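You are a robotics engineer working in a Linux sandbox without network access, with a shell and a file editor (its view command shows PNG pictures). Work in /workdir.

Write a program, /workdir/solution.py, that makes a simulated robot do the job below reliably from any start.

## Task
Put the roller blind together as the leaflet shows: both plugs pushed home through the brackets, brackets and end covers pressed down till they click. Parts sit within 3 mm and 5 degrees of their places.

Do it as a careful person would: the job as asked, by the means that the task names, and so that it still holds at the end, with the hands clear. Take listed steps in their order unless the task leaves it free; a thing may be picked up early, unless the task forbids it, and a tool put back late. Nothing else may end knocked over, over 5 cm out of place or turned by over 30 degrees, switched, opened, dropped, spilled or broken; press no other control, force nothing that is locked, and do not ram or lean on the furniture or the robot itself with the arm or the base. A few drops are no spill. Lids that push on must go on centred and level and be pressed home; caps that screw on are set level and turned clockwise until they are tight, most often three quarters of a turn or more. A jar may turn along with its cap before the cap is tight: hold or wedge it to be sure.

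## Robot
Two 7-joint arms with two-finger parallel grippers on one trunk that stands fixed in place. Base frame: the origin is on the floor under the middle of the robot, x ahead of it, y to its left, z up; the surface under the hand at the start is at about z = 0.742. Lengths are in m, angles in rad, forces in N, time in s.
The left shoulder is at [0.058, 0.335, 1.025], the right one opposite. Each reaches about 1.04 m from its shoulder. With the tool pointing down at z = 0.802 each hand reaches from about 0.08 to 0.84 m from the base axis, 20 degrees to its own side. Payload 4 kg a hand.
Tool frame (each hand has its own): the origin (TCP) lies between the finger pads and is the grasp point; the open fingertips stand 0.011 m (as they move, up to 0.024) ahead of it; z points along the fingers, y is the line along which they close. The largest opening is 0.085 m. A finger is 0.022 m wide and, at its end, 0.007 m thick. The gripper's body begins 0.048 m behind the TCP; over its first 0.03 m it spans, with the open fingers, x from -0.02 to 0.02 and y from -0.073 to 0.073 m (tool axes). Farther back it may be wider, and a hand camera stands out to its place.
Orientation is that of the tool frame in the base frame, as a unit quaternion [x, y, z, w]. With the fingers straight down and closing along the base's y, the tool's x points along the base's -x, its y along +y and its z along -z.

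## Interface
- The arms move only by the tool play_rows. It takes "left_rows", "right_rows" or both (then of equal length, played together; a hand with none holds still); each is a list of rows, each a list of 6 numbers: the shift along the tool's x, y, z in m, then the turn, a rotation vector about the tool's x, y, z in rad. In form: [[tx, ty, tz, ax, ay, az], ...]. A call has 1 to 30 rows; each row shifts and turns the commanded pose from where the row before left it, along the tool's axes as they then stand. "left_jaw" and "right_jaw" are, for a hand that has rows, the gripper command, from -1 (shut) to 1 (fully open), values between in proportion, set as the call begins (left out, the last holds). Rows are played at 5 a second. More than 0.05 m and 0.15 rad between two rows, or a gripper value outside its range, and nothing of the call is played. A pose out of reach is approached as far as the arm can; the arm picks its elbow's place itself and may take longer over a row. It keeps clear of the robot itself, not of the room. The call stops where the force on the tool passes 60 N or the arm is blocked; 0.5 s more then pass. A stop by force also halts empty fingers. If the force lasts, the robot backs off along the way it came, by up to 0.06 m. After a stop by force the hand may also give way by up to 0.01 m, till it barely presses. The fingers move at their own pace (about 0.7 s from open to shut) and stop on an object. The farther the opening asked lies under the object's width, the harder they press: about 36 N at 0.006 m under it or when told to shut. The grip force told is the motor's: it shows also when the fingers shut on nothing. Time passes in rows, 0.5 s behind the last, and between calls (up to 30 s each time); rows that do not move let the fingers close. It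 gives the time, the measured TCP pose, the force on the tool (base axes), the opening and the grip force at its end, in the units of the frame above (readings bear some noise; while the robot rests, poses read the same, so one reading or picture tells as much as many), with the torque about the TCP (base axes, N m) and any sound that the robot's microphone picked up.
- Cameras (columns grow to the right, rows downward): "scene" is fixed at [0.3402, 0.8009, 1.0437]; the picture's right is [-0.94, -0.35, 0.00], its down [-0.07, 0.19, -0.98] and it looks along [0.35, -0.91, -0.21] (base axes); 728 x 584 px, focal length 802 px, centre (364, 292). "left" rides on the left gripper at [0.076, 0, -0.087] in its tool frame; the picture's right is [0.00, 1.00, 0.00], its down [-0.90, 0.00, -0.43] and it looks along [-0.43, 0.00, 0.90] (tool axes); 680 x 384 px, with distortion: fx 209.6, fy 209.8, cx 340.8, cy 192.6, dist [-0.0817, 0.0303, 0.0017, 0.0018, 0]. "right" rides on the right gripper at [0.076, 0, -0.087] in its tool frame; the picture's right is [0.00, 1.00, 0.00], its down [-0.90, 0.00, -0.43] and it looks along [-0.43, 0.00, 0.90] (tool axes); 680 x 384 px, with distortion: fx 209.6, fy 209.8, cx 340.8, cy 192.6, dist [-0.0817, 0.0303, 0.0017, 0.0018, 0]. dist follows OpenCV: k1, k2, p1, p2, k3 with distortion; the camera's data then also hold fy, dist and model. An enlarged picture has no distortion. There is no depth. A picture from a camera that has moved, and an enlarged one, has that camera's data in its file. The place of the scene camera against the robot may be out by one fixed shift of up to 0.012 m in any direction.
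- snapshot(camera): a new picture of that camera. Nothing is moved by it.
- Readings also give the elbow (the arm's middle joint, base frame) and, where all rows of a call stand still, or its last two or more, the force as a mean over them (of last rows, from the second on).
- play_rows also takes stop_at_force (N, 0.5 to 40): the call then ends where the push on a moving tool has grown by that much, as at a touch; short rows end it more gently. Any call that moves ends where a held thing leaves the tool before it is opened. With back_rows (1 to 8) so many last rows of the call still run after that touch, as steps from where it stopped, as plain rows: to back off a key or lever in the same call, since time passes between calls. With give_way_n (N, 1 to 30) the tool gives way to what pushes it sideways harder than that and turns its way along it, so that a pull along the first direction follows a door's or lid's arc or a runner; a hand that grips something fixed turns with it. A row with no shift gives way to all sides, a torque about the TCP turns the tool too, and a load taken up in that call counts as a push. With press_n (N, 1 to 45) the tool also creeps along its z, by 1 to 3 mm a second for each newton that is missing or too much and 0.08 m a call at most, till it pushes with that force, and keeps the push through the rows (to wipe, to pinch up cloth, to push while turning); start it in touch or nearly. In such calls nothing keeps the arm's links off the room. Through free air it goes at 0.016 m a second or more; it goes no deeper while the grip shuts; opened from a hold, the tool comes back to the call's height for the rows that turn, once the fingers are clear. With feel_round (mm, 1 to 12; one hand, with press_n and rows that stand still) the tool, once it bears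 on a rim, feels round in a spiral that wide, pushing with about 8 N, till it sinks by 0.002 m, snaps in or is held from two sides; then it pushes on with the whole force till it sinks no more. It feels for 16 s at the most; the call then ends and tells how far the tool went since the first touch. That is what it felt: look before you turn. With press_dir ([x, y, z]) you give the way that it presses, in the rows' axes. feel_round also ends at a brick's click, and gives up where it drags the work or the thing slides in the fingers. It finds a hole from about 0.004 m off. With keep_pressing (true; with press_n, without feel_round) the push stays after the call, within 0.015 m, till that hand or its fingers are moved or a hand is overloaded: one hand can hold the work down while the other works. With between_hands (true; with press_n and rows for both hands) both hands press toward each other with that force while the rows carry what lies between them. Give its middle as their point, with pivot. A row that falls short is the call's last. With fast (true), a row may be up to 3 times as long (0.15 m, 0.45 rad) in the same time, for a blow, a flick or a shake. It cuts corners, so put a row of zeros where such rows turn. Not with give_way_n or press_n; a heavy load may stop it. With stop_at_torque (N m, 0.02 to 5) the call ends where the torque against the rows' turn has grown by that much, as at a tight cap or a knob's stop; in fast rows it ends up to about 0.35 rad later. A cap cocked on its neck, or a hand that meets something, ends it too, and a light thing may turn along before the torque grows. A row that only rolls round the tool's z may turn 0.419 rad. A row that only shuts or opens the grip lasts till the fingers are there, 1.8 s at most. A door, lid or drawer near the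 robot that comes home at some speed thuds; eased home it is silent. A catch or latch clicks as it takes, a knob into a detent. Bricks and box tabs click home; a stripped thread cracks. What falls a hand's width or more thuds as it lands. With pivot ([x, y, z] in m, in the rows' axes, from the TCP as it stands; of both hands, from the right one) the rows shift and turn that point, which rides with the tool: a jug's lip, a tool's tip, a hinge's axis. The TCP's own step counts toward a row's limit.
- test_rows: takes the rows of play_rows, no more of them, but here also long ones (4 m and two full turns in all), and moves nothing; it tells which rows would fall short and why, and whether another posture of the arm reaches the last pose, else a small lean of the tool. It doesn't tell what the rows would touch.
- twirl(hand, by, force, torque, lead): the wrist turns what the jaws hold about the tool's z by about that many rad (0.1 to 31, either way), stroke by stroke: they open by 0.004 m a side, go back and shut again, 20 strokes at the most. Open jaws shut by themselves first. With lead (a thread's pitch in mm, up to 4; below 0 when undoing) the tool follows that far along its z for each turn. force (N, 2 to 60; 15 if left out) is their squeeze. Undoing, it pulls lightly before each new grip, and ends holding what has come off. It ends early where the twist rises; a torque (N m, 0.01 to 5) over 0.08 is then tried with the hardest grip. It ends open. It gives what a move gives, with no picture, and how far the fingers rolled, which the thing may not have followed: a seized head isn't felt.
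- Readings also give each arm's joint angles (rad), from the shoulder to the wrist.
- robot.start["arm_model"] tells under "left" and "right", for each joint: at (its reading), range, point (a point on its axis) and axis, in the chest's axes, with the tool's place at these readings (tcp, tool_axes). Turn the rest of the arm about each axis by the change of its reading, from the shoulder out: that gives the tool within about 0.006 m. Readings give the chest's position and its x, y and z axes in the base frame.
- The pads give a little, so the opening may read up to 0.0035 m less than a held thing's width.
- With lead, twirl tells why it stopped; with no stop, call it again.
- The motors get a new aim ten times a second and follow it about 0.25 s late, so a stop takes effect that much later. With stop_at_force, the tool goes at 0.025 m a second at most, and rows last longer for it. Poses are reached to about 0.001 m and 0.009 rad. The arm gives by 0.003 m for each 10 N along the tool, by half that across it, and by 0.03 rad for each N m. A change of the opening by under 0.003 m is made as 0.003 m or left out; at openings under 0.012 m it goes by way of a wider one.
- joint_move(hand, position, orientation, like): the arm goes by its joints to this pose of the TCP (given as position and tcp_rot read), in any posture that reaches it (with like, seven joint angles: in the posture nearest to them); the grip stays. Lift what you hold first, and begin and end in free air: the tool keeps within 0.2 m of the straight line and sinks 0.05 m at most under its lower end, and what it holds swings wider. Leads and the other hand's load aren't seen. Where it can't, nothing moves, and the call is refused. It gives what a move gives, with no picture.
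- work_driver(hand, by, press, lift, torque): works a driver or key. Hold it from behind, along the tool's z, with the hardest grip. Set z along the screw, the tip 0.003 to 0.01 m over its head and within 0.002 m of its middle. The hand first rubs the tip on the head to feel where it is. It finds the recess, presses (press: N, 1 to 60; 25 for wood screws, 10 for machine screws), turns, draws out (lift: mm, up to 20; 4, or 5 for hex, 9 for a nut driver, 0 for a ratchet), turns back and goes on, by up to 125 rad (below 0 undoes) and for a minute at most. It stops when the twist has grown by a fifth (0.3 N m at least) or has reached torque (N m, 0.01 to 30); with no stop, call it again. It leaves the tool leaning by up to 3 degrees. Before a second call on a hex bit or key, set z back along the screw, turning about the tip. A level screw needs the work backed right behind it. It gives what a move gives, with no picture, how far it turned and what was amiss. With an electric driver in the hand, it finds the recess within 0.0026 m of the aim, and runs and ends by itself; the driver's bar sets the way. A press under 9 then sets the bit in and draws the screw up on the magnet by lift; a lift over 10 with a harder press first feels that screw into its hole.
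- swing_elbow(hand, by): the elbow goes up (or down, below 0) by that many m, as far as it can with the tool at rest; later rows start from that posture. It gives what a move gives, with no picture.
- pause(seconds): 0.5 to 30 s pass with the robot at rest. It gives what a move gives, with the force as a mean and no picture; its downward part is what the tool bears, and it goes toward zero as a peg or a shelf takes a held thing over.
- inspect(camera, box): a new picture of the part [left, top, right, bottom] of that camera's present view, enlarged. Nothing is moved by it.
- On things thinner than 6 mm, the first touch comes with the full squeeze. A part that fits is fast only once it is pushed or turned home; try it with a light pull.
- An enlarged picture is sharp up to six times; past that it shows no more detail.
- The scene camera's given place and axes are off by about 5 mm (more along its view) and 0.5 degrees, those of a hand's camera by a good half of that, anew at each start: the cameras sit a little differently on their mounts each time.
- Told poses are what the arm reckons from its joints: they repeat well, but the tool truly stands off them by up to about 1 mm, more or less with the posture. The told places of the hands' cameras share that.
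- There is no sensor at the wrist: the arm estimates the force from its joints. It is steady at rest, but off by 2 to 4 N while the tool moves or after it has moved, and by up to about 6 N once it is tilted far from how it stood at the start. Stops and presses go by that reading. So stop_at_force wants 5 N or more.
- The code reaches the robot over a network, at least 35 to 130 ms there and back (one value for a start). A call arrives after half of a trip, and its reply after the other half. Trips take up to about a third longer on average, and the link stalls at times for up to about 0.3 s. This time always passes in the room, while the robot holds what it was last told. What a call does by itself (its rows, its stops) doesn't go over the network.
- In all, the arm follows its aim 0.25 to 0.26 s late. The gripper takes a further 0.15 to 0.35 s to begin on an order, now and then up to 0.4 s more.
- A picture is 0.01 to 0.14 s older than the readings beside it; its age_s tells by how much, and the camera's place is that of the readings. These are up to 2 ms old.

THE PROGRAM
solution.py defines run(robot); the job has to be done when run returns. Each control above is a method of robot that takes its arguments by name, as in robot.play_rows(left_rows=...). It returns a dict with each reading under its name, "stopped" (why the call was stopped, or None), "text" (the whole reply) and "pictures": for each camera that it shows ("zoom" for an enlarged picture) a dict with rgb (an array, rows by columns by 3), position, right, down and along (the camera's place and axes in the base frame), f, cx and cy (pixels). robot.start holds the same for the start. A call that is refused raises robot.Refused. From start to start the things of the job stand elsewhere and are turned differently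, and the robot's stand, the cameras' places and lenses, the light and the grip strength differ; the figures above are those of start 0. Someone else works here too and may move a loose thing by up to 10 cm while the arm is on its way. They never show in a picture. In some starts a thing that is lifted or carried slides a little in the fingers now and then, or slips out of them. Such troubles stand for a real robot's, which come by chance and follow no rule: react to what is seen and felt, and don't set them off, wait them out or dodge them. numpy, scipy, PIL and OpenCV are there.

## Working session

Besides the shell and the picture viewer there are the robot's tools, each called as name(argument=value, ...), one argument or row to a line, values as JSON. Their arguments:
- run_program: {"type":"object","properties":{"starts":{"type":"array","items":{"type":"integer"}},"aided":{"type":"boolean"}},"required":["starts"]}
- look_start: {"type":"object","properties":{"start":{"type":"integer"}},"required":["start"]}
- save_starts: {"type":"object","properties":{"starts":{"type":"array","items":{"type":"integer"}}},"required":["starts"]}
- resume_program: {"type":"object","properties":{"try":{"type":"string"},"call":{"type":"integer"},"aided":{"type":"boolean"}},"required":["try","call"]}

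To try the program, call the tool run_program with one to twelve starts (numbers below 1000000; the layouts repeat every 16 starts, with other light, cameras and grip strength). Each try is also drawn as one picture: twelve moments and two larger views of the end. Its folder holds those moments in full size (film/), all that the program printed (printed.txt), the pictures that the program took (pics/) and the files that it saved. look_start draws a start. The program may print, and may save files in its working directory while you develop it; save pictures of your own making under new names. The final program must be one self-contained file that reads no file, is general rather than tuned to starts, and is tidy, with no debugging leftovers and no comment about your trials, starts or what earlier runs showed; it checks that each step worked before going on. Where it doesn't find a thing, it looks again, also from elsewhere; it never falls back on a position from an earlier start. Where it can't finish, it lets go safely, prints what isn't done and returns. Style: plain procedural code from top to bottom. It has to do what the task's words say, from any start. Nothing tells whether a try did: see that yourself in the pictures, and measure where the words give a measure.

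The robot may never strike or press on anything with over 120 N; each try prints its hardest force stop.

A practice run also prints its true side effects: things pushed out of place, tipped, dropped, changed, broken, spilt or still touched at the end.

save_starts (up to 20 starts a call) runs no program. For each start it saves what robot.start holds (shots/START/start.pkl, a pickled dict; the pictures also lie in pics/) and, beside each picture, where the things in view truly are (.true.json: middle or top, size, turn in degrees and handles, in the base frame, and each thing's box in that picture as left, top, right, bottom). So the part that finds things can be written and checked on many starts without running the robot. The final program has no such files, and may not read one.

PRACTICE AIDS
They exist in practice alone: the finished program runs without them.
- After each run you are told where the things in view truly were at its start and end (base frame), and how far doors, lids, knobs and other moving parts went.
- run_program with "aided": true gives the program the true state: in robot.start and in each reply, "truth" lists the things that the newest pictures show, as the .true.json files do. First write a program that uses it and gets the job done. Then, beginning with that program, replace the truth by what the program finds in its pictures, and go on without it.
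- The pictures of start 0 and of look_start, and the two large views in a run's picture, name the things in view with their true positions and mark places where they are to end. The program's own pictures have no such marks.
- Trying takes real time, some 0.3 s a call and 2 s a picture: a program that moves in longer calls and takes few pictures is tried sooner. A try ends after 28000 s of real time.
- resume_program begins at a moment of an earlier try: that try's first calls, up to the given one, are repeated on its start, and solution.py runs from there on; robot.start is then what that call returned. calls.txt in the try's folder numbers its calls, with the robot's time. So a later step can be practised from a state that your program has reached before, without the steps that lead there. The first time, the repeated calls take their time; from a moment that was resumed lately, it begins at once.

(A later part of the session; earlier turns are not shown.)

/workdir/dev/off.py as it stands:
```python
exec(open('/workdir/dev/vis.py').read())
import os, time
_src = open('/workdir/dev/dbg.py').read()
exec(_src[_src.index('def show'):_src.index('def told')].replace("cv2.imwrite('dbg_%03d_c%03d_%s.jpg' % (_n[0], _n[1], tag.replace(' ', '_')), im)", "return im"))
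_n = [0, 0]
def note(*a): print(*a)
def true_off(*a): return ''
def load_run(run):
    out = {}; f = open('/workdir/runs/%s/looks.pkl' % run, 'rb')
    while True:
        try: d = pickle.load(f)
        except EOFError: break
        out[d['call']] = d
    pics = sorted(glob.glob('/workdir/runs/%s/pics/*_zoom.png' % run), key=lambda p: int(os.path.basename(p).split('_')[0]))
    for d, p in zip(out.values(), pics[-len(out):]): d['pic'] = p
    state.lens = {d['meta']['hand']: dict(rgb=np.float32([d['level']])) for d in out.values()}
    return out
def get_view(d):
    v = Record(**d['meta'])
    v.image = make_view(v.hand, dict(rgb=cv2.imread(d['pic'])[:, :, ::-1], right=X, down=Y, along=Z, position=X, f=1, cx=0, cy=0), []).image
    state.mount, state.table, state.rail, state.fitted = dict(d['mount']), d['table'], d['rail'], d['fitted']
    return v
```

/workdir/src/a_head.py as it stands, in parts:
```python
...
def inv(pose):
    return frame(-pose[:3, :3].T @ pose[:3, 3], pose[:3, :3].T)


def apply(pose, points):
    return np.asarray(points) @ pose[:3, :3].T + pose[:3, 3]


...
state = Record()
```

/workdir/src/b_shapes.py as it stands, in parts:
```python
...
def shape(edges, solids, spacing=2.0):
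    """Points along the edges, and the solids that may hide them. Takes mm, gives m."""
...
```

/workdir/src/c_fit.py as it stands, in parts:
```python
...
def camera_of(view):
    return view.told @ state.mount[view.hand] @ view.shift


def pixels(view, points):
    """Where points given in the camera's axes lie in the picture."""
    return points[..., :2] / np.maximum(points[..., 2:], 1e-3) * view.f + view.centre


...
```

run_program(
  starts=[65,76,77,78,79,80,83,84,86,88],
  aided=true,
)

```text
start 65: the program ran to its end; ended at 1156 s after 468 calls; force stops 0; side effects: none; picture: runs/048_start65/film.png
truly, at the start (base frame, m): blind rail middle [0.539, 0.136, 0.757], turned -96.0 degrees; blind roller middle [0.384, 0.105, 0.776], turned -100.0 degrees; spring plug middle [0.563, 0.407, 0.765], turned -131.0 degrees; idle plug middle [0.496, -0.106, 0.765], turned 17.0 degrees; blind bracket middle [0.638, 0.232, 0.779], turned -91.0 degrees; blind bracket middle [0.637, 0.182, 0.779], turned -91.0 degrees; end cover middle [0.637, 0.014, 0.76], turned 104.0 degrees; end cover middle [0.567, -0.196, 0.76], turned -149.0 degrees; plug rest middle [0.48, 0.372, 0.756], turned 84.0 degrees; plug rest middle [0.428, -0.137, 0.756], turned 84.0 degrees; roller rest middle [0.384, 0.105, 0.753], turned -100.0 degrees; bracket rest middle [0.638, 0.207, 0.754], turned -91.0 degrees; backup power module middle [0.397, -0.297, 0.766], turned -96.0 degrees; data module middle [0.486, -0.306, 0.766], turned -96.0 degrees
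truly, at the end (base frame, m): blind rail middle [0.537, 0.138, 0.757], turned -96.0 degrees; blind roller middle [0.537, 0.138, 0.783], turned -96.0 degrees; spring plug middle [0.552, 0.293, 0.783], turned -95.0 degrees; idle plug middle [0.52, -0.031, 0.783], turned -96.0 degrees; blind bracket middle [0.52, -0.036, 0.779], turned -95.0 degrees; end cover middle [0.554, 0.318, 0.785], turned 84.0 degrees; end cover middle [0.519, -0.042, 0.785], turned -96.0 degrees; plug rest middle [0.48, 0.372, 0.756], turned 84.0 degrees; plug rest middle [0.428, -0.137, 0.756], turned 84.0 degrees; roller rest middle [0.384, 0.105, 0.753], turned -100.0 degrees; bracket rest middle [0.638, 0.206, 0.754], turned -91.0 degrees; backup power module middle [0.397, -0.297, 0.766], turned -96.0 degrees; data module middle [0.486, -0.306, 0.766], turned -96.0 degrees

start 76: the program ran to its end; ended at 1037 s after 445 calls; force stops 0; side effects: none; picture: runs/048_start76/film.png
truly, at the start (base frame, m): blind rail middle [0.63, 0.087, 0.746], turned 92.0 degrees; blind roller middle [0.516, 0.092, 0.765], turned -96.0 degrees; spring plug middle [0.468, 0.355, 0.754], turned 27.0 degrees; idle plug middle [0.477, -0.213, 0.754], turned 42.0 degrees; blind bracket middle [0.751, 0.22, 0.768], turned -125.0 degrees; blind bracket middle [0.722, 0.179, 0.768], turned -125.0 degrees; end cover middle [0.732, 0.045, 0.749], turned -72.0 degrees; end cover middle [0.793, -0.143, 0.749], turned 142.0 degrees; plug rest middle [0.556, -0.193, 0.745], turned -89.0 degrees; plug rest middle [0.545, 0.329, 0.745], turned 91.0 degrees; roller rest middle [0.516, 0.092, 0.742], turned -96.0 degrees; backup power module middle [0.545, -0.345, 0.755], turned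 -89.0 degrees; data module middle [0.635, -0.343, 0.755], turned -89.0 degrees; switch module middle [0.725, -0.341, 0.755], turned -89.0 degrees; bracket rest middle [0.736, 0.199, 0.743], turned -125.0 degrees; network module middle [0.546, -0.425, 0.755], turned -89.0 degrees
truly, at the end (base frame, m): blind rail middle [0.629, 0.083, 0.746], turned 91.0 degrees; blind roller middle [0.629, 0.083, 0.773], turned -89.0 degrees; spring plug middle [0.626, 0.239, 0.773], turned -89.0 degrees; idle plug middle [0.633, -0.086, 0.773], turned -88.0 degrees; end cover middle [0.626, 0.264, 0.775], turned 90.0 degrees; end cover middle [0.633, -0.097, 0.775], turned -89.0 degrees; plug rest middle [0.556, -0.193, 0.745], turned -89.0 degrees; plug rest middle [0.545, 0.329, 0.745], turned 91.0 degrees; roller rest middle [0.515, 0.092, 0.742], turned -96.0 degrees; backup power module middle [0.545, -0.345, 0.755], turned -89.0 degrees; data module middle [0.635, -0.343, 0.755], turned -89.0 degrees; switch module middle [0.725, -0.341, 0.755], turned -89.0 degrees; bracket rest middle [0.736, 0.199, 0.743], turned -125.0 degrees; network module middle [0.546, -0.425, 0.755], turned -89.0 degrees; power module middle [0.636, -0.423, 0.755], turned -89.0 degrees; screen module middle [0.726, -0.421, 0.755], turned -89.0 degrees

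start 77: the program ran to its end; ended at 1053 s after 430 calls; force stops 0; side effects: none; picture: runs/048_start77/film.png
truly, at the start (base frame, m): blind rail middle [0.628, 0.11, 0.749], turned -94.0 degrees; blind roller middle [0.517, 0.069, 0.768], turned -99.0 degrees; spring plug middle [0.653, 0.379, 0.757], turned 172.0 degrees; idle plug middle [0.439, -0.201, 0.757], turned -61.0 degrees; blind bracket middle [0.724, 0.149, 0.771], turned -100.0 degrees; blind bracket middle [0.715, 0.1, 0.771], turned -100.0 degrees; end cover middle [0.71, -0.187, 0.752], turned 18.0 degrees; end cover middle [0.623, -0.164, 0.752], turned 89.0 degrees; plug rest middle [0.553, 0.333, 0.748], turned 87.0 degrees; plug rest middle [0.527, -0.187, 0.748], turned -93.0 degrees; roller rest middle [0.517, 0.069, 0.745], turned -99.0 degrees; backup power module middle [0.504, -0.339, 0.758], turned -93.0 degrees; data module middle [0.594, -0.344, 0.758], turned -93.0 degrees; bracket rest middle [0.72, 0.125, 0.746], turned -100.0 degrees; network module middle [0.5, -0.419, 0.758], turned -93.0 degrees
truly, at the end (base frame, m): blind rail middle [0.63, 0.113, 0.749], turned -94.0 degrees; blind roller middle [0.63, 0.112, 0.775], turned -94.0 degrees; idle plug middle [0.618, -0.056, 0.776], turned -94.0 degrees; end cover middle [0.617, -0.067, 0.778], turned -94.0 degrees; end cover middle [0.642, 0.293, 0.778], turned 85.0 degrees; plug rest middle [0.553, 0.333, 0.748], turned 87.0 degrees; plug rest middle [0.527, -0.187, 0.748], turned -93.0 degrees; roller rest middle [0.518, 0.069, 0.745], turned -99.0 degrees; backup power module middle [0.504, -0.339, 0.758], turned -93.0 degrees; data module middle [0.594, -0.344, 0.758], turned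 -93.0 degrees; bracket rest middle [0.72, 0.125, 0.746], turned -100.0 degrees; network module middle [0.5, -0.419, 0.758], turned -93.0 degrees

start 78: the program ran to its end; ended at 1469 s after 586 calls; force stops 0; side effects: none; picture: runs/048_start78/film.png
truly, at the start (base frame, m): blind rail middle [0.595, 0.145, 0.745], turned 88.0 degrees; blind roller middle [0.484, 0.181, 0.764], turned -79.0 degrees; spring plug middle [0.413, 0.519, 0.753], turned -119.0 degrees; idle plug middle [0.419, -0.176, 0.754], turned 66.0 degrees; blind bracket middle [0.684, 0.278, 0.767], turned -84.0 degrees; blind bracket middle [0.69, 0.229, 0.767], turned -84.0 degrees; end cover middle [0.687, 0.07, 0.749], turned -140.0 degrees; end cover middle [0.724, -0.031, 0.749], turned 57.0 degrees; plug rest middle [0.457, 0.423, 0.744], turned 98.0 degrees; plug rest middle [0.5, -0.116, 0.744], turned -92.0 degrees; roller rest middle [0.484, 0.181, 0.742], turned -79.0 degrees; backup power module middle [0.48, -0.268, 0.755], turned -92.0 degrees; bracket rest middle [0.687, 0.253, 0.743], turned -84.0 degrees; data module middle [0.57, -0.271, 0.755], turned -92.0 degrees
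truly, at the end (base frame, m): blind rail middle [0.594, 0.149, 0.745], turned 88.0 degrees; blind roller middle [0.594, 0.148, 0.772], turned -92.0 degrees; spring plug middle [0.601, 0.305, 0.772], turned -92.0 degrees; idle plug middle [0.587, -0.021, 0.772], turned -93.0 degrees; blind bracket middle [0.601, 0.323, 0.768], turned -92.0 degrees; end cover middle [0.602, 0.329, 0.774], turned 86.0 degrees; end cover middle [0.586, -0.032, 0.774], turned -93.0 degrees; plug rest middle [0.457, 0.423, 0.744], turned 98.0 degrees; plug rest middle [0.5, -0.116, 0.744], turned -92.0 degrees; roller rest middle [0.483, 0.18, 0.742], turned -80.0 degrees; backup power module middle [0.48, -0.268, 0.755], turned -92.0 degrees; bracket rest middle [0.687, 0.253, 0.743], turned -84.0 degrees; data module middle [0.57, -0.271, 0.755], turned -92.0 degrees
Trying again: the roller slipped out of the fingers
Trying again: the idle plug slipped out of the fingers
Trying again: the cover slipped out of the fingers

start 79: the program ran to its end; ended at 1037 s after 428 calls; force stops 0; side effects: none; picture: runs/048_start79/film.png
truly, at the start (base frame, m): blind rail middle [0.561, 0.209, 0.739], turned -88.0 degrees; blind roller middle [0.443, 0.171, 0.758], turned -83.0 degrees; spring plug middle [0.692, 0.471, 0.747], turned -19.0 degrees; idle plug middle [0.654, -0.068, 0.747], turned 77.0 degrees; blind bracket middle [0.684, 0.293, 0.761], turned -57.0 degrees; blind bracket middle [0.711, 0.251, 0.761], turned -57.0 degrees; end cover middle [0.665, 0.085, 0.743], turned -63.0 degrees; end cover middle [0.748, 0.043, 0.743], turned 115.0 degrees; plug rest middle [0.479, 0.459, 0.738], turned 93.0 degrees; plug rest middle [0.51, -0.062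, 0.738], turned -87.0 degrees; backup power module middle [0.504, -0.215, 0.749], turned -87.0 degrees; roller rest middle [0.443, 0.171, 0.736], turned -83.0 degrees; data module middle [0.594, -0.21, 0.749], turned -87.0 degrees; network module middle [0.509, -0.295, 0.749], turned -87.0 degrees; bracket rest middle [0.698, 0.272, 0.736], turned -57.0 degrees
truly, at the end (base frame, m): blind rail middle [0.563, 0.205, 0.739], turned -87.0 degrees; blind roller middle [0.563, 0.204, 0.765], turned -87.0 degrees; spring plug middle [0.555, 0.361, 0.766], turned -88.0 degrees; idle plug middle [0.571, 0.036, 0.766], turned -87.0 degrees; blind bracket middle [0.571, 0.031, 0.761], turned -87.0 degrees; end cover middle [0.554, 0.386, 0.768], turned 92.0 degrees; end cover middle [0.571, 0.025, 0.768], turned -88.0 degrees; plug rest middle [0.479, 0.459, 0.738], turned 93.0 degrees; plug rest middle [0.51, -0.062, 0.738], turned -87.0 degrees; backup power module middle [0.504, -0.215, 0.749], turned -87.0 degrees; roller rest middle [0.442, 0.171, 0.736], turned -83.0 degrees; data module middle [0.594, -0.21, 0.749], turned -87.0 degrees; network module middle [0.509, -0.295, 0.749], turned -87.0 degrees; bracket rest middle [0.698, 0.272, 0.736], turned -57.0 degrees

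start 80: the program ran to its end; ended at 1193 s after 508 calls; force stops 0; side effects: none; picture: runs/048_start80/film.png
truly, at the start (base frame, m): blind rail middle [0.646, 0.036, 0.751], turned -90.0 degrees; blind roller middle [0.504, 0.071, 0.77], turned -98.0 degrees; spring plug middle [0.691, 0.341, 0.759], turned -157.0 degrees; idle plug middle [0.654, -0.238, 0.759], turned -104.0 degrees; blind bracket middle [0.746, 0.218, 0.773], turned -84.0 degrees; blind bracket middle [0.751, 0.168, 0.773], turned -84.0 degrees; end cover middle [0.737, 0.049, 0.755], turned 159.0 degrees; end cover middle [0.731, -0.165, 0.755], turned 45.0 degrees; plug rest middle [0.529, -0.2, 0.75], turned -93.0 degrees; roller rest middle [0.504, 0.071, 0.748], turned -98.0 degrees; backup power module middle [0.505, -0.351, 0.761], turned -93.0 degrees; plug rest middle [0.561, 0.321, 0.75], turned 87.0 degrees; data module middle [0.595, -0.356, 0.761], turned -93.0 degrees; switch module middle [0.684, -0.362, 0.761], turned -93.0 degrees; network module middle [0.5, -0.431, 0.761], turned -93.0 degrees; power module middle [0.59, -0.436, 0.761], turned -93.0 degrees
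truly, at the end (base frame, m): blind rail middle [0.647, 0.034, 0.751], turned -90.0 degrees; blind roller middle [0.647, 0.033, 0.778], turned -90.0 degrees; spring plug middle [0.647, 0.19, 0.778], turned -90.0 degrees; idle plug middle [0.647, -0.136, 0.778], turned -90.0 degrees; blind bracket middle [0.647, 0.208, 0.773], turned -90.0 degrees; blind bracket middle [0.647, -0.141, 0.773], turned -90.0 degrees; end cover middle [0.647, 0.215, 0.78], turned -91.0 degrees; end cover middle [0.647, -0.147, 0.78], turned -89.0 degrees; plug rest middle [0.529, -0.2, 0.75], turned -93.0 degrees; roller rest middle [0.504, 0.071, 0.748], turned -98.0 degrees; backup power module middle [0.505, -0.351, 0.761], turned -93.0 degrees; plug rest middle [0.561, 0.321, 0.75], turned 87.0 degrees; data module middle [0.595, -0.356, 0.761], turned -93.0 degrees; switch module middle [0.684, -0.362, 0.761], turned -93.0 degrees; network module middle [0.5, -0.431, 0.761], turned -93.0 degrees; power module middle [0.59, -0.436, 0.761], turned -93.0 degrees
Trying again: the cover slipped out of the fingers

start 83: the program ran to its end; ended at 1100 s after 457 calls; force stops 0; side effects: none; picture: runs/048_start83/film.png
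truly, at the start (base frame, m): blind rail middle [0.604, 0.25, 0.757], turned 91.0 degrees; blind roller middle [0.522, 0.115, 0.776], turned -92.0 degrees; spring plug middle [0.424, 0.424, 0.765], turned -36.0 degrees; idle plug middle [0.528, -0.197, 0.765], turned -40.0 degrees; blind bracket middle [0.721, 0.286, 0.779], turned -73.0 degrees; blind bracket middle [0.735, 0.238, 0.779], turned -73.0 degrees; end cover middle [0.704, -0.088, 0.761], turned -55.0 degrees; end cover middle [0.597, -0.024, 0.761], turned -174.0 degrees; plug rest middle [0.516, 0.436, 0.756], turned 67.0 degrees; plug rest middle [0.504, -0.121, 0.756], turned -91.0 degrees; roller rest middle [0.522, 0.115, 0.754], turned -92.0 degrees; backup power module middle [0.485, -0.273, 0.767], turned -91.0 degrees; data module middle [0.575, -0.275, 0.767], turned -91.0 degrees; network module middle [0.483, -0.353, 0.767], turned -91.0 degrees; bracket rest middle [0.728, 0.262, 0.754], turned -73.0 degrees
truly, at the end (base frame, m): blind rail middle [0.605, 0.251, 0.757], turned 92.0 degrees; blind roller middle [0.606, 0.251, 0.784], turned -88.0 degrees; spring plug middle [0.6, 0.408, 0.784], turned -88.0 degrees; idle plug middle [0.611, 0.082, 0.784], turned -88.0 degrees; end cover middle [0.611, 0.071, 0.786], turned -88.0 degrees; end cover middle [0.6, 0.432, 0.786], turned -88.0 degrees; plug rest middle [0.516, 0.436, 0.756], turned 67.0 degrees; plug rest middle [0.504, -0.121, 0.756], turned -91.0 degrees; roller rest middle [0.521, 0.115, 0.754], turned -92.0 degrees; backup power module middle [0.485, -0.273, 0.767], turned -91.0 degrees; data module middle [0.575, -0.275, 0.767], turned -91.0 degrees; network module middle [0.483, -0.353, 0.767], turned -91.0 degrees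; bracket rest middle [0.728, 0.262, 0.754], turned -73.0 degrees

start 84: the program ran to its end; ended at 1139 s after 468 calls; force stops 0; side effects: none; picture: runs/048_start84/film.png
truly, at the start (base frame, m): blind rail middle [0.528, 0.1, 0.743], turned -90.0 degrees; blind roller middle [0.326, 0.065, 0.756], turned -85.0 degrees; spring plug middle [0.538, 0.362, 0.75], turned 152.0 degrees; idle plug middle [0.403, -0.097, 0.751], turned -8.0 degrees; blind bracket middle [0.64, 0.172, 0.765], turned -89.0 degrees; blind bracket middle [0.641, 0.122, 0.765], turned -89.0 degrees; end cover middle [0.639, 0.027, 0.746], turned 154.0 degrees; end cover middle [0.621, -0.194, 0.746], turned 54.0 degrees; plug rest middle [0.399, 0.356, 0.741], turned 93.0 degrees; plug rest middle [0.425, -0.165, 0.741], turned -87.0 degrees; roller rest middle [0.392, 0.101, 0.739], turned -87.0 degrees; data module middle [0.507, -0.314, 0.752], turned -87.0 degrees; backup power module middle [0.418, -0.318, 0.752], turned -87.0 degrees; bracket rest middle [0.641, 0.147, 0.74], turned -89.0 degrees; switch module middle [0.597, -0.309, 0.752], turned -87.0 degrees; network module middle [0.422, -0.398, 0.752], turned -87.0 degrees
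truly, at the end (base frame, m): blind rail middle [0.527, 0.109, 0.743], turned -89.0 degrees; blind roller middle [0.527, 0.108, 0.769], turned -89.0 degrees; spring plug middle [0.524, 0.265, 0.769], turned -89.0 degrees; idle plug middle [0.53, -0.061, 0.769], turned -89.0 degrees; blind bracket middle [0.53, -0.066, 0.765], turned -89.0 degrees; end cover middle [0.524, 0.29, 0.771], turned 90.0 degrees; end cover middle [0.53, -0.072, 0.771], turned -89.0 degrees; plug rest middle [0.399, 0.356, 0.741], turned 93.0 degrees; plug rest middle [0.425, -0.165, 0.741], turned -87.0 degrees; roller rest middle [0.392, 0.101, 0.739], turned -87.0 degrees; data module middle [0.507, -0.314, 0.752], turned -87.0 degrees; backup power module middle [0.418, -0.318, 0.752], turned -87.0 degrees; bracket rest middle [0.641, 0.147, 0.74], turned -89.0 degrees; switch module middle [0.597, -0.309, 0.752], turned -87.0 degrees; network module middle [0.422, -0.398, 0.752], turned -87.0 degrees; power module middle [0.511, -0.394, 0.752], turned -87.0 degrees

start 86: the program ran to its end; ended at 1186 s after 508 calls; force stops 0; side effects: none; picture: runs/048_start86/film.png
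truly, at the start (base frame, m): blind rail middle [0.602, 0.032, 0.743], turned -100.0 degrees; blind roller middle [0.467, 0.023, 0.762], turned -97.0 degrees; spring plug middle [0.47, 0.345, 0.751], turned -124.0 degrees; idle plug middle [0.673, -0.241, 0.752], turned 24.0 degrees; blind bracket middle [0.759, 0.121, 0.765], turned -98.0 degrees; blind bracket middle [0.752, 0.071, 0.765], turned -98.0 degrees; end cover middle [0.722, -0.076, 0.747], turned -24.0 degrees; end cover middle [0.733, -0.165, 0.747], turned 112.0 degrees; plug rest middle [0.483, -0.239, 0.759], turned -97.0 degrees; roller rest middle [0.467, 0.023, 0.74], turned -97.0 degrees; plug rest middle [0.542, 0.272, 0.742], turned 83.0 degrees; bracket rest middle [0.755, 0.096, 0.741], turned -98.0 degrees; data module middle [0.54, -0.406, 0.753], turned -97.0 degrees; backup power module middle [0.45, -0.396, 0.753], turned -97.0 degrees; switch module middle [0.629, -0.417, 0.753], turned -97.0 degrees; roller blind leaflet middle [0.934, -0.006, 0.867], turned -100.0 degrees
truly, at the end (base frame, m): blind rail middle [0.602, 0.028, 0.743], turned -100.0 degrees; blind roller middle [0.602, 0.027, 0.77], turned -100.0 degrees; spring plug middle [0.629, 0.182, 0.77], turned -100.0 degrees; idle plug middle [0.572, -0.139, 0.77], turned -101.0 degrees; blind bracket middle [0.632, 0.2, 0.766], turned -100.0 degrees; blind bracket middle [0.571, -0.144, 0.766], turned -100.0 degrees; end cover middle [0.633, 0.206, 0.772], turned 79.0 degrees; end cover middle [0.57, -0.15, 0.772], turned -100.0 degrees; plug rest middle [0.483, -0.239, 0.759], turned -97.0 degrees; roller rest middle [0.467, 0.023, 0.74], turned -97.0 degrees; plug rest middle [0.542, 0.272, 0.742], turned 83.0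 degrees; bracket rest middle [0.755, 0.096, 0.741], turned -98.0 degrees; data module middle [0.54, -0.406, 0.753], turned -97.0 degrees; backup power module middle [0.45, -0.396, 0.753], turned -97.0 degrees; switch module middle [0.629, -0.417, 0.753], turned -97.0 degrees; roller blind leaflet middle [0.934, -0.006, 0.867], turned -100.0 degrees
Trying again: the fingers missed the cover

start 88: the program ran to its end; ended at 1075 s after 443 calls; force stops 0; side effects: none; picture: runs/048_start88/film.png
truly, at the start (base frame, m): blind rail middle [0.447, 0.206, 0.752], turned -93.0 degrees; blind roller middle [0.329, 0.171, 0.771], turned -80.0 degrees; spring plug middle [0.434, 0.511, 0.76], turned -25.0 degrees; idle plug middle [0.554, -0.051, 0.76], turned 8.0 degrees; blind bracket middle [0.559, 0.309, 0.774], turned -108.0 degrees; blind bracket middle [0.544, 0.261, 0.774], turned -108.0 degrees; end cover middle [0.56, 0.171, 0.756], turned -109.0 degrees; end cover middle [0.452, -0.126, 0.756], turned 53.0 degrees; plug rest middle [0.358, -0.069, 0.751], turned -88.0 degrees; roller rest middle [0.329, 0.171, 0.749], turned -80.0 degrees; plug rest middle [0.336, 0.452, 0.751], turned 92.0 degrees; backup power module middle [0.349, -0.222, 0.762], turned -88.0 degrees; data module middle [0.439, -0.218, 0.762], turned -88.0 degrees; bracket rest middle [0.552, 0.285, 0.749], turned -108.0 degrees; switch module middle [0.529, -0.215, 0.762], turned -88.0 degrees; network module middle [0.352, -0.302, 0.762], turned -88.0 degrees
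truly, at the end (base frame, m): blind rail middle [0.447, 0.21, 0.752], turned -92.0 degrees; blind roller middle [0.447, 0.209, 0.779], turned -92.0 degrees; spring plug middle [0.452, 0.366, 0.779], turned -92.0 degrees; idle plug middle [0.441, 0.04, 0.779], turned -92.0 degrees; blind bracket middle [0.441, 0.035, 0.774], turned -92.0 degrees; blind bracket middle [0.453, 0.384, 0.774], turned -92.0 degrees; end cover middle [0.441, 0.029, 0.781], turned -92.0 degrees; end cover middle [0.453, 0.39, 0.781], turned 88.0 degrees; plug rest middle [0.358, -0.069, 0.751], turned -88.0 degrees; roller rest middle [0.329, 0.171, 0.749], turned -80.0 degrees; plug rest middle [0.336, 0.452, 0.751], turned 92.0 degrees; backup power module middle [0.349, -0.222, 0.762], turned -88.0 degrees; data module middle [0.439, -0.218, 0.762], turned -88.0 degrees; bracket rest middle [0.552, 0.286, 0.749], turned -109.0 degrees; switch module middle [0.529, -0.215, 0.762], turned -88.0 degrees; network module middle [0.352, -0.302, 0.762], turned -88.0 degrees
```

```bash
cd /workdir && cp -r src dev/src_v8 && cat > /tmp/r.py <<'E'
exec(open('/workdir/dev/off.py').read())
rows=[]
for run in ('048_start76','048_start77','048_start78','048_start79'):
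    L=list(load_run(run).values()); v=get_view(L[7]); state.mount=dict(L[21]['mount']); rail=L[21]['rail']
    g=np.stack(np.meshgrid(np.arange(-0.21,0.21,0.0004),np.arange(0.035,-0.035,-0.0004)),-1); g=np.dstack([g,np.zeros(g.shape[:2])])
    w=pixels(v,apply(inv(camera_of(v))@rail,g)).astype(np.float32)
    im=cv2.remap(cv2.imread(L[7]['pic']),w,None,cv2.INTER_CUBIC); rows.append(np.clip(im*(130/im.mean()),0,255).astype(np.uint8))
cv2.imwrite('/tmp/m.png',np.vstack(rows))
E
python3 /tmp/r.py; grep -B4 "missed" runs/048_start86/log.txt | cut -c1-150; grep -A3 "missed" runs/048_start86/log.txt | grep "cover \[" | cut -c1-120; grep -c pop runs/048*/log.txt | tr '\n' ' '
```

```text
[349 786s] plan cover right [8] cost 1.42 [720.  -80.  746.3] [90. 90.  0.]
[354 801s] refind cover right 0.93 [ 0.4  0.5 -0. ][ 0.1  0.2 -0.2] true[-0.4 -0.6 -0.1]
[356 805s] down [ 0.2  0.3 -0.3][-0.1 -0.   0.1] F [ 0.5  0.2 -0.7] gap 69.8
[357 807s] grip [ 0.1  0.5 -0.2][-0.2  0.   0.3] F [ 0.5  0.1 -0.6] gap 0.0
[358 808s] !!! Trying again: the fingers missed the cover
[374 836s] cover [(0.86, 0.66, 0.66, array([ 0.73, -0.17])), (0.82, 0.58, 0.58, array([ 0.66, -0.1 ])), (0.58, 0.19, 0.1
runs/048_start65/log.txt:0 runs/048_start76/log.txt:0 runs/048_start77/log.txt:0 runs/048_start78/log.txt:0 runs/048_start79/log.txt:0 runs/048_start80/log.txt:0 runs/048_start83/log.txt:0 runs/048_start84/log.txt:0 runs/048_start86/log.txt:0 runs/048_start88/log.txt:0 
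```

View /tmp/m.png

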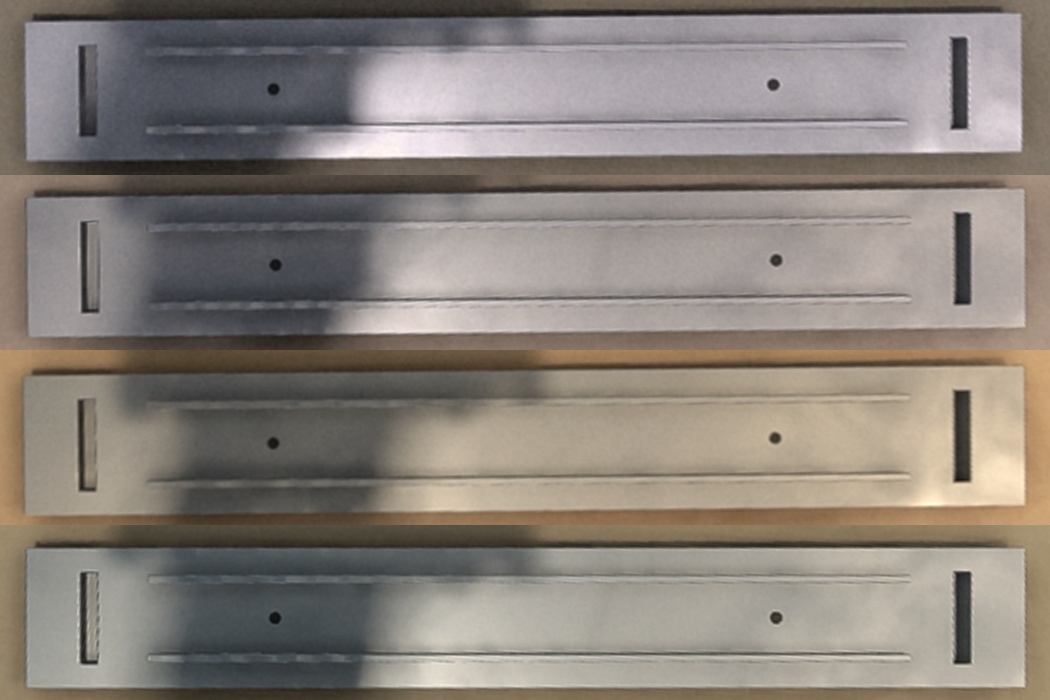

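```bash
cd /workdir && python3 dev/final.py && cp solution.py dev/final_v1.py && grep -nE "open\(|truth|pickle|note\(|dump|told\(|checkpoint|start [0-9]|trial" solution.py; sed -n 1,36p solution.py; tail -42 solution.py | grep -v "^        [a-z_]*=.*#"; grep -n "^# " solution.py
```

```text
undefined set() unused {None, 'run', '_'}
1975 lines; {120: 0, 130: 0, 140: 0}
"""Puts the roller blind together: brackets, roller, spring plug, idle plug, end covers.

Parts are found by fitting their edges to enlarged pictures of the hand cameras. Poses are
4 x 4 matrices in the base frame, lengths are in m, angles in rad and forces in N.
"""
import functools
import itertools
from types import SimpleNamespace as Record

import cv2
import numpy as np
from scipy import linalg, ndimage
from scipy.spatial.transform import Rotation

MM = 0.001
DEG = np.pi / 180
X, Y, Z = np.eye(3)
HANDS = ("left", "right")
OTHER = {"left": "right", "right": "left"}
SIDE = {"left": 1, "right": -1}


class Failed(Exception):
    """A step could not be done."""


class NoWay(Failed):
    """An arm could not get to a pose."""


# Pictures that show nothing of use can leave a search or a fit without data.
TROUBLES = (Failed, ValueError, IndexError, cv2.error)


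# ---------------------------------------------------------------- geometry

            for hand in sorted(HANDS, key=lambda hand: SIDE[hand] * tool(hand)[1, 3]):
                travel(hand, home(hand) if attempt > 0 else poses[hand])
            return
        except (*TROUBLES, state.robot.Refused) as trouble:
            print(f"While withdrawing: {trouble}")


def begin(robot):
    vars(state).update(
        robot=robot,
    )
    state.aim = {hand: tool(hand) for hand in HANDS}


def run(robot):
    begin(robot)
    start = dict(state.aim)
    for step in STEPS:
        if not do_step(*step):
            print("Not fitted:", ", ".join(name for name, _ in STEPS[len(state.fitted):]))
            break
    withdraw(start)
31:# Pictures that show nothing of use can leave a search or a fit without data.
35:# ---------------------------------------------------------------- geometry
88:# ---------------------------------------------------------------- the robot
102:# ---------------------------------------------------------------- shapes of the parts
268:# ---------------------------------------------------------------- fitting shapes to pictures
434:# ---------------------------------------------------------------- the parts: how they lie, are held and sit
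562:# ---------------------------------------------------------------- moving the arms
842:# ---------------------------------------------------------------- looking
901:# ---------------------------------------------------------------- finding things on the table
1227:# ---------------------------------------------------------------- taking parts up and putting them down
1523:# ---------------------------------------------------------------- fitting the parts
```

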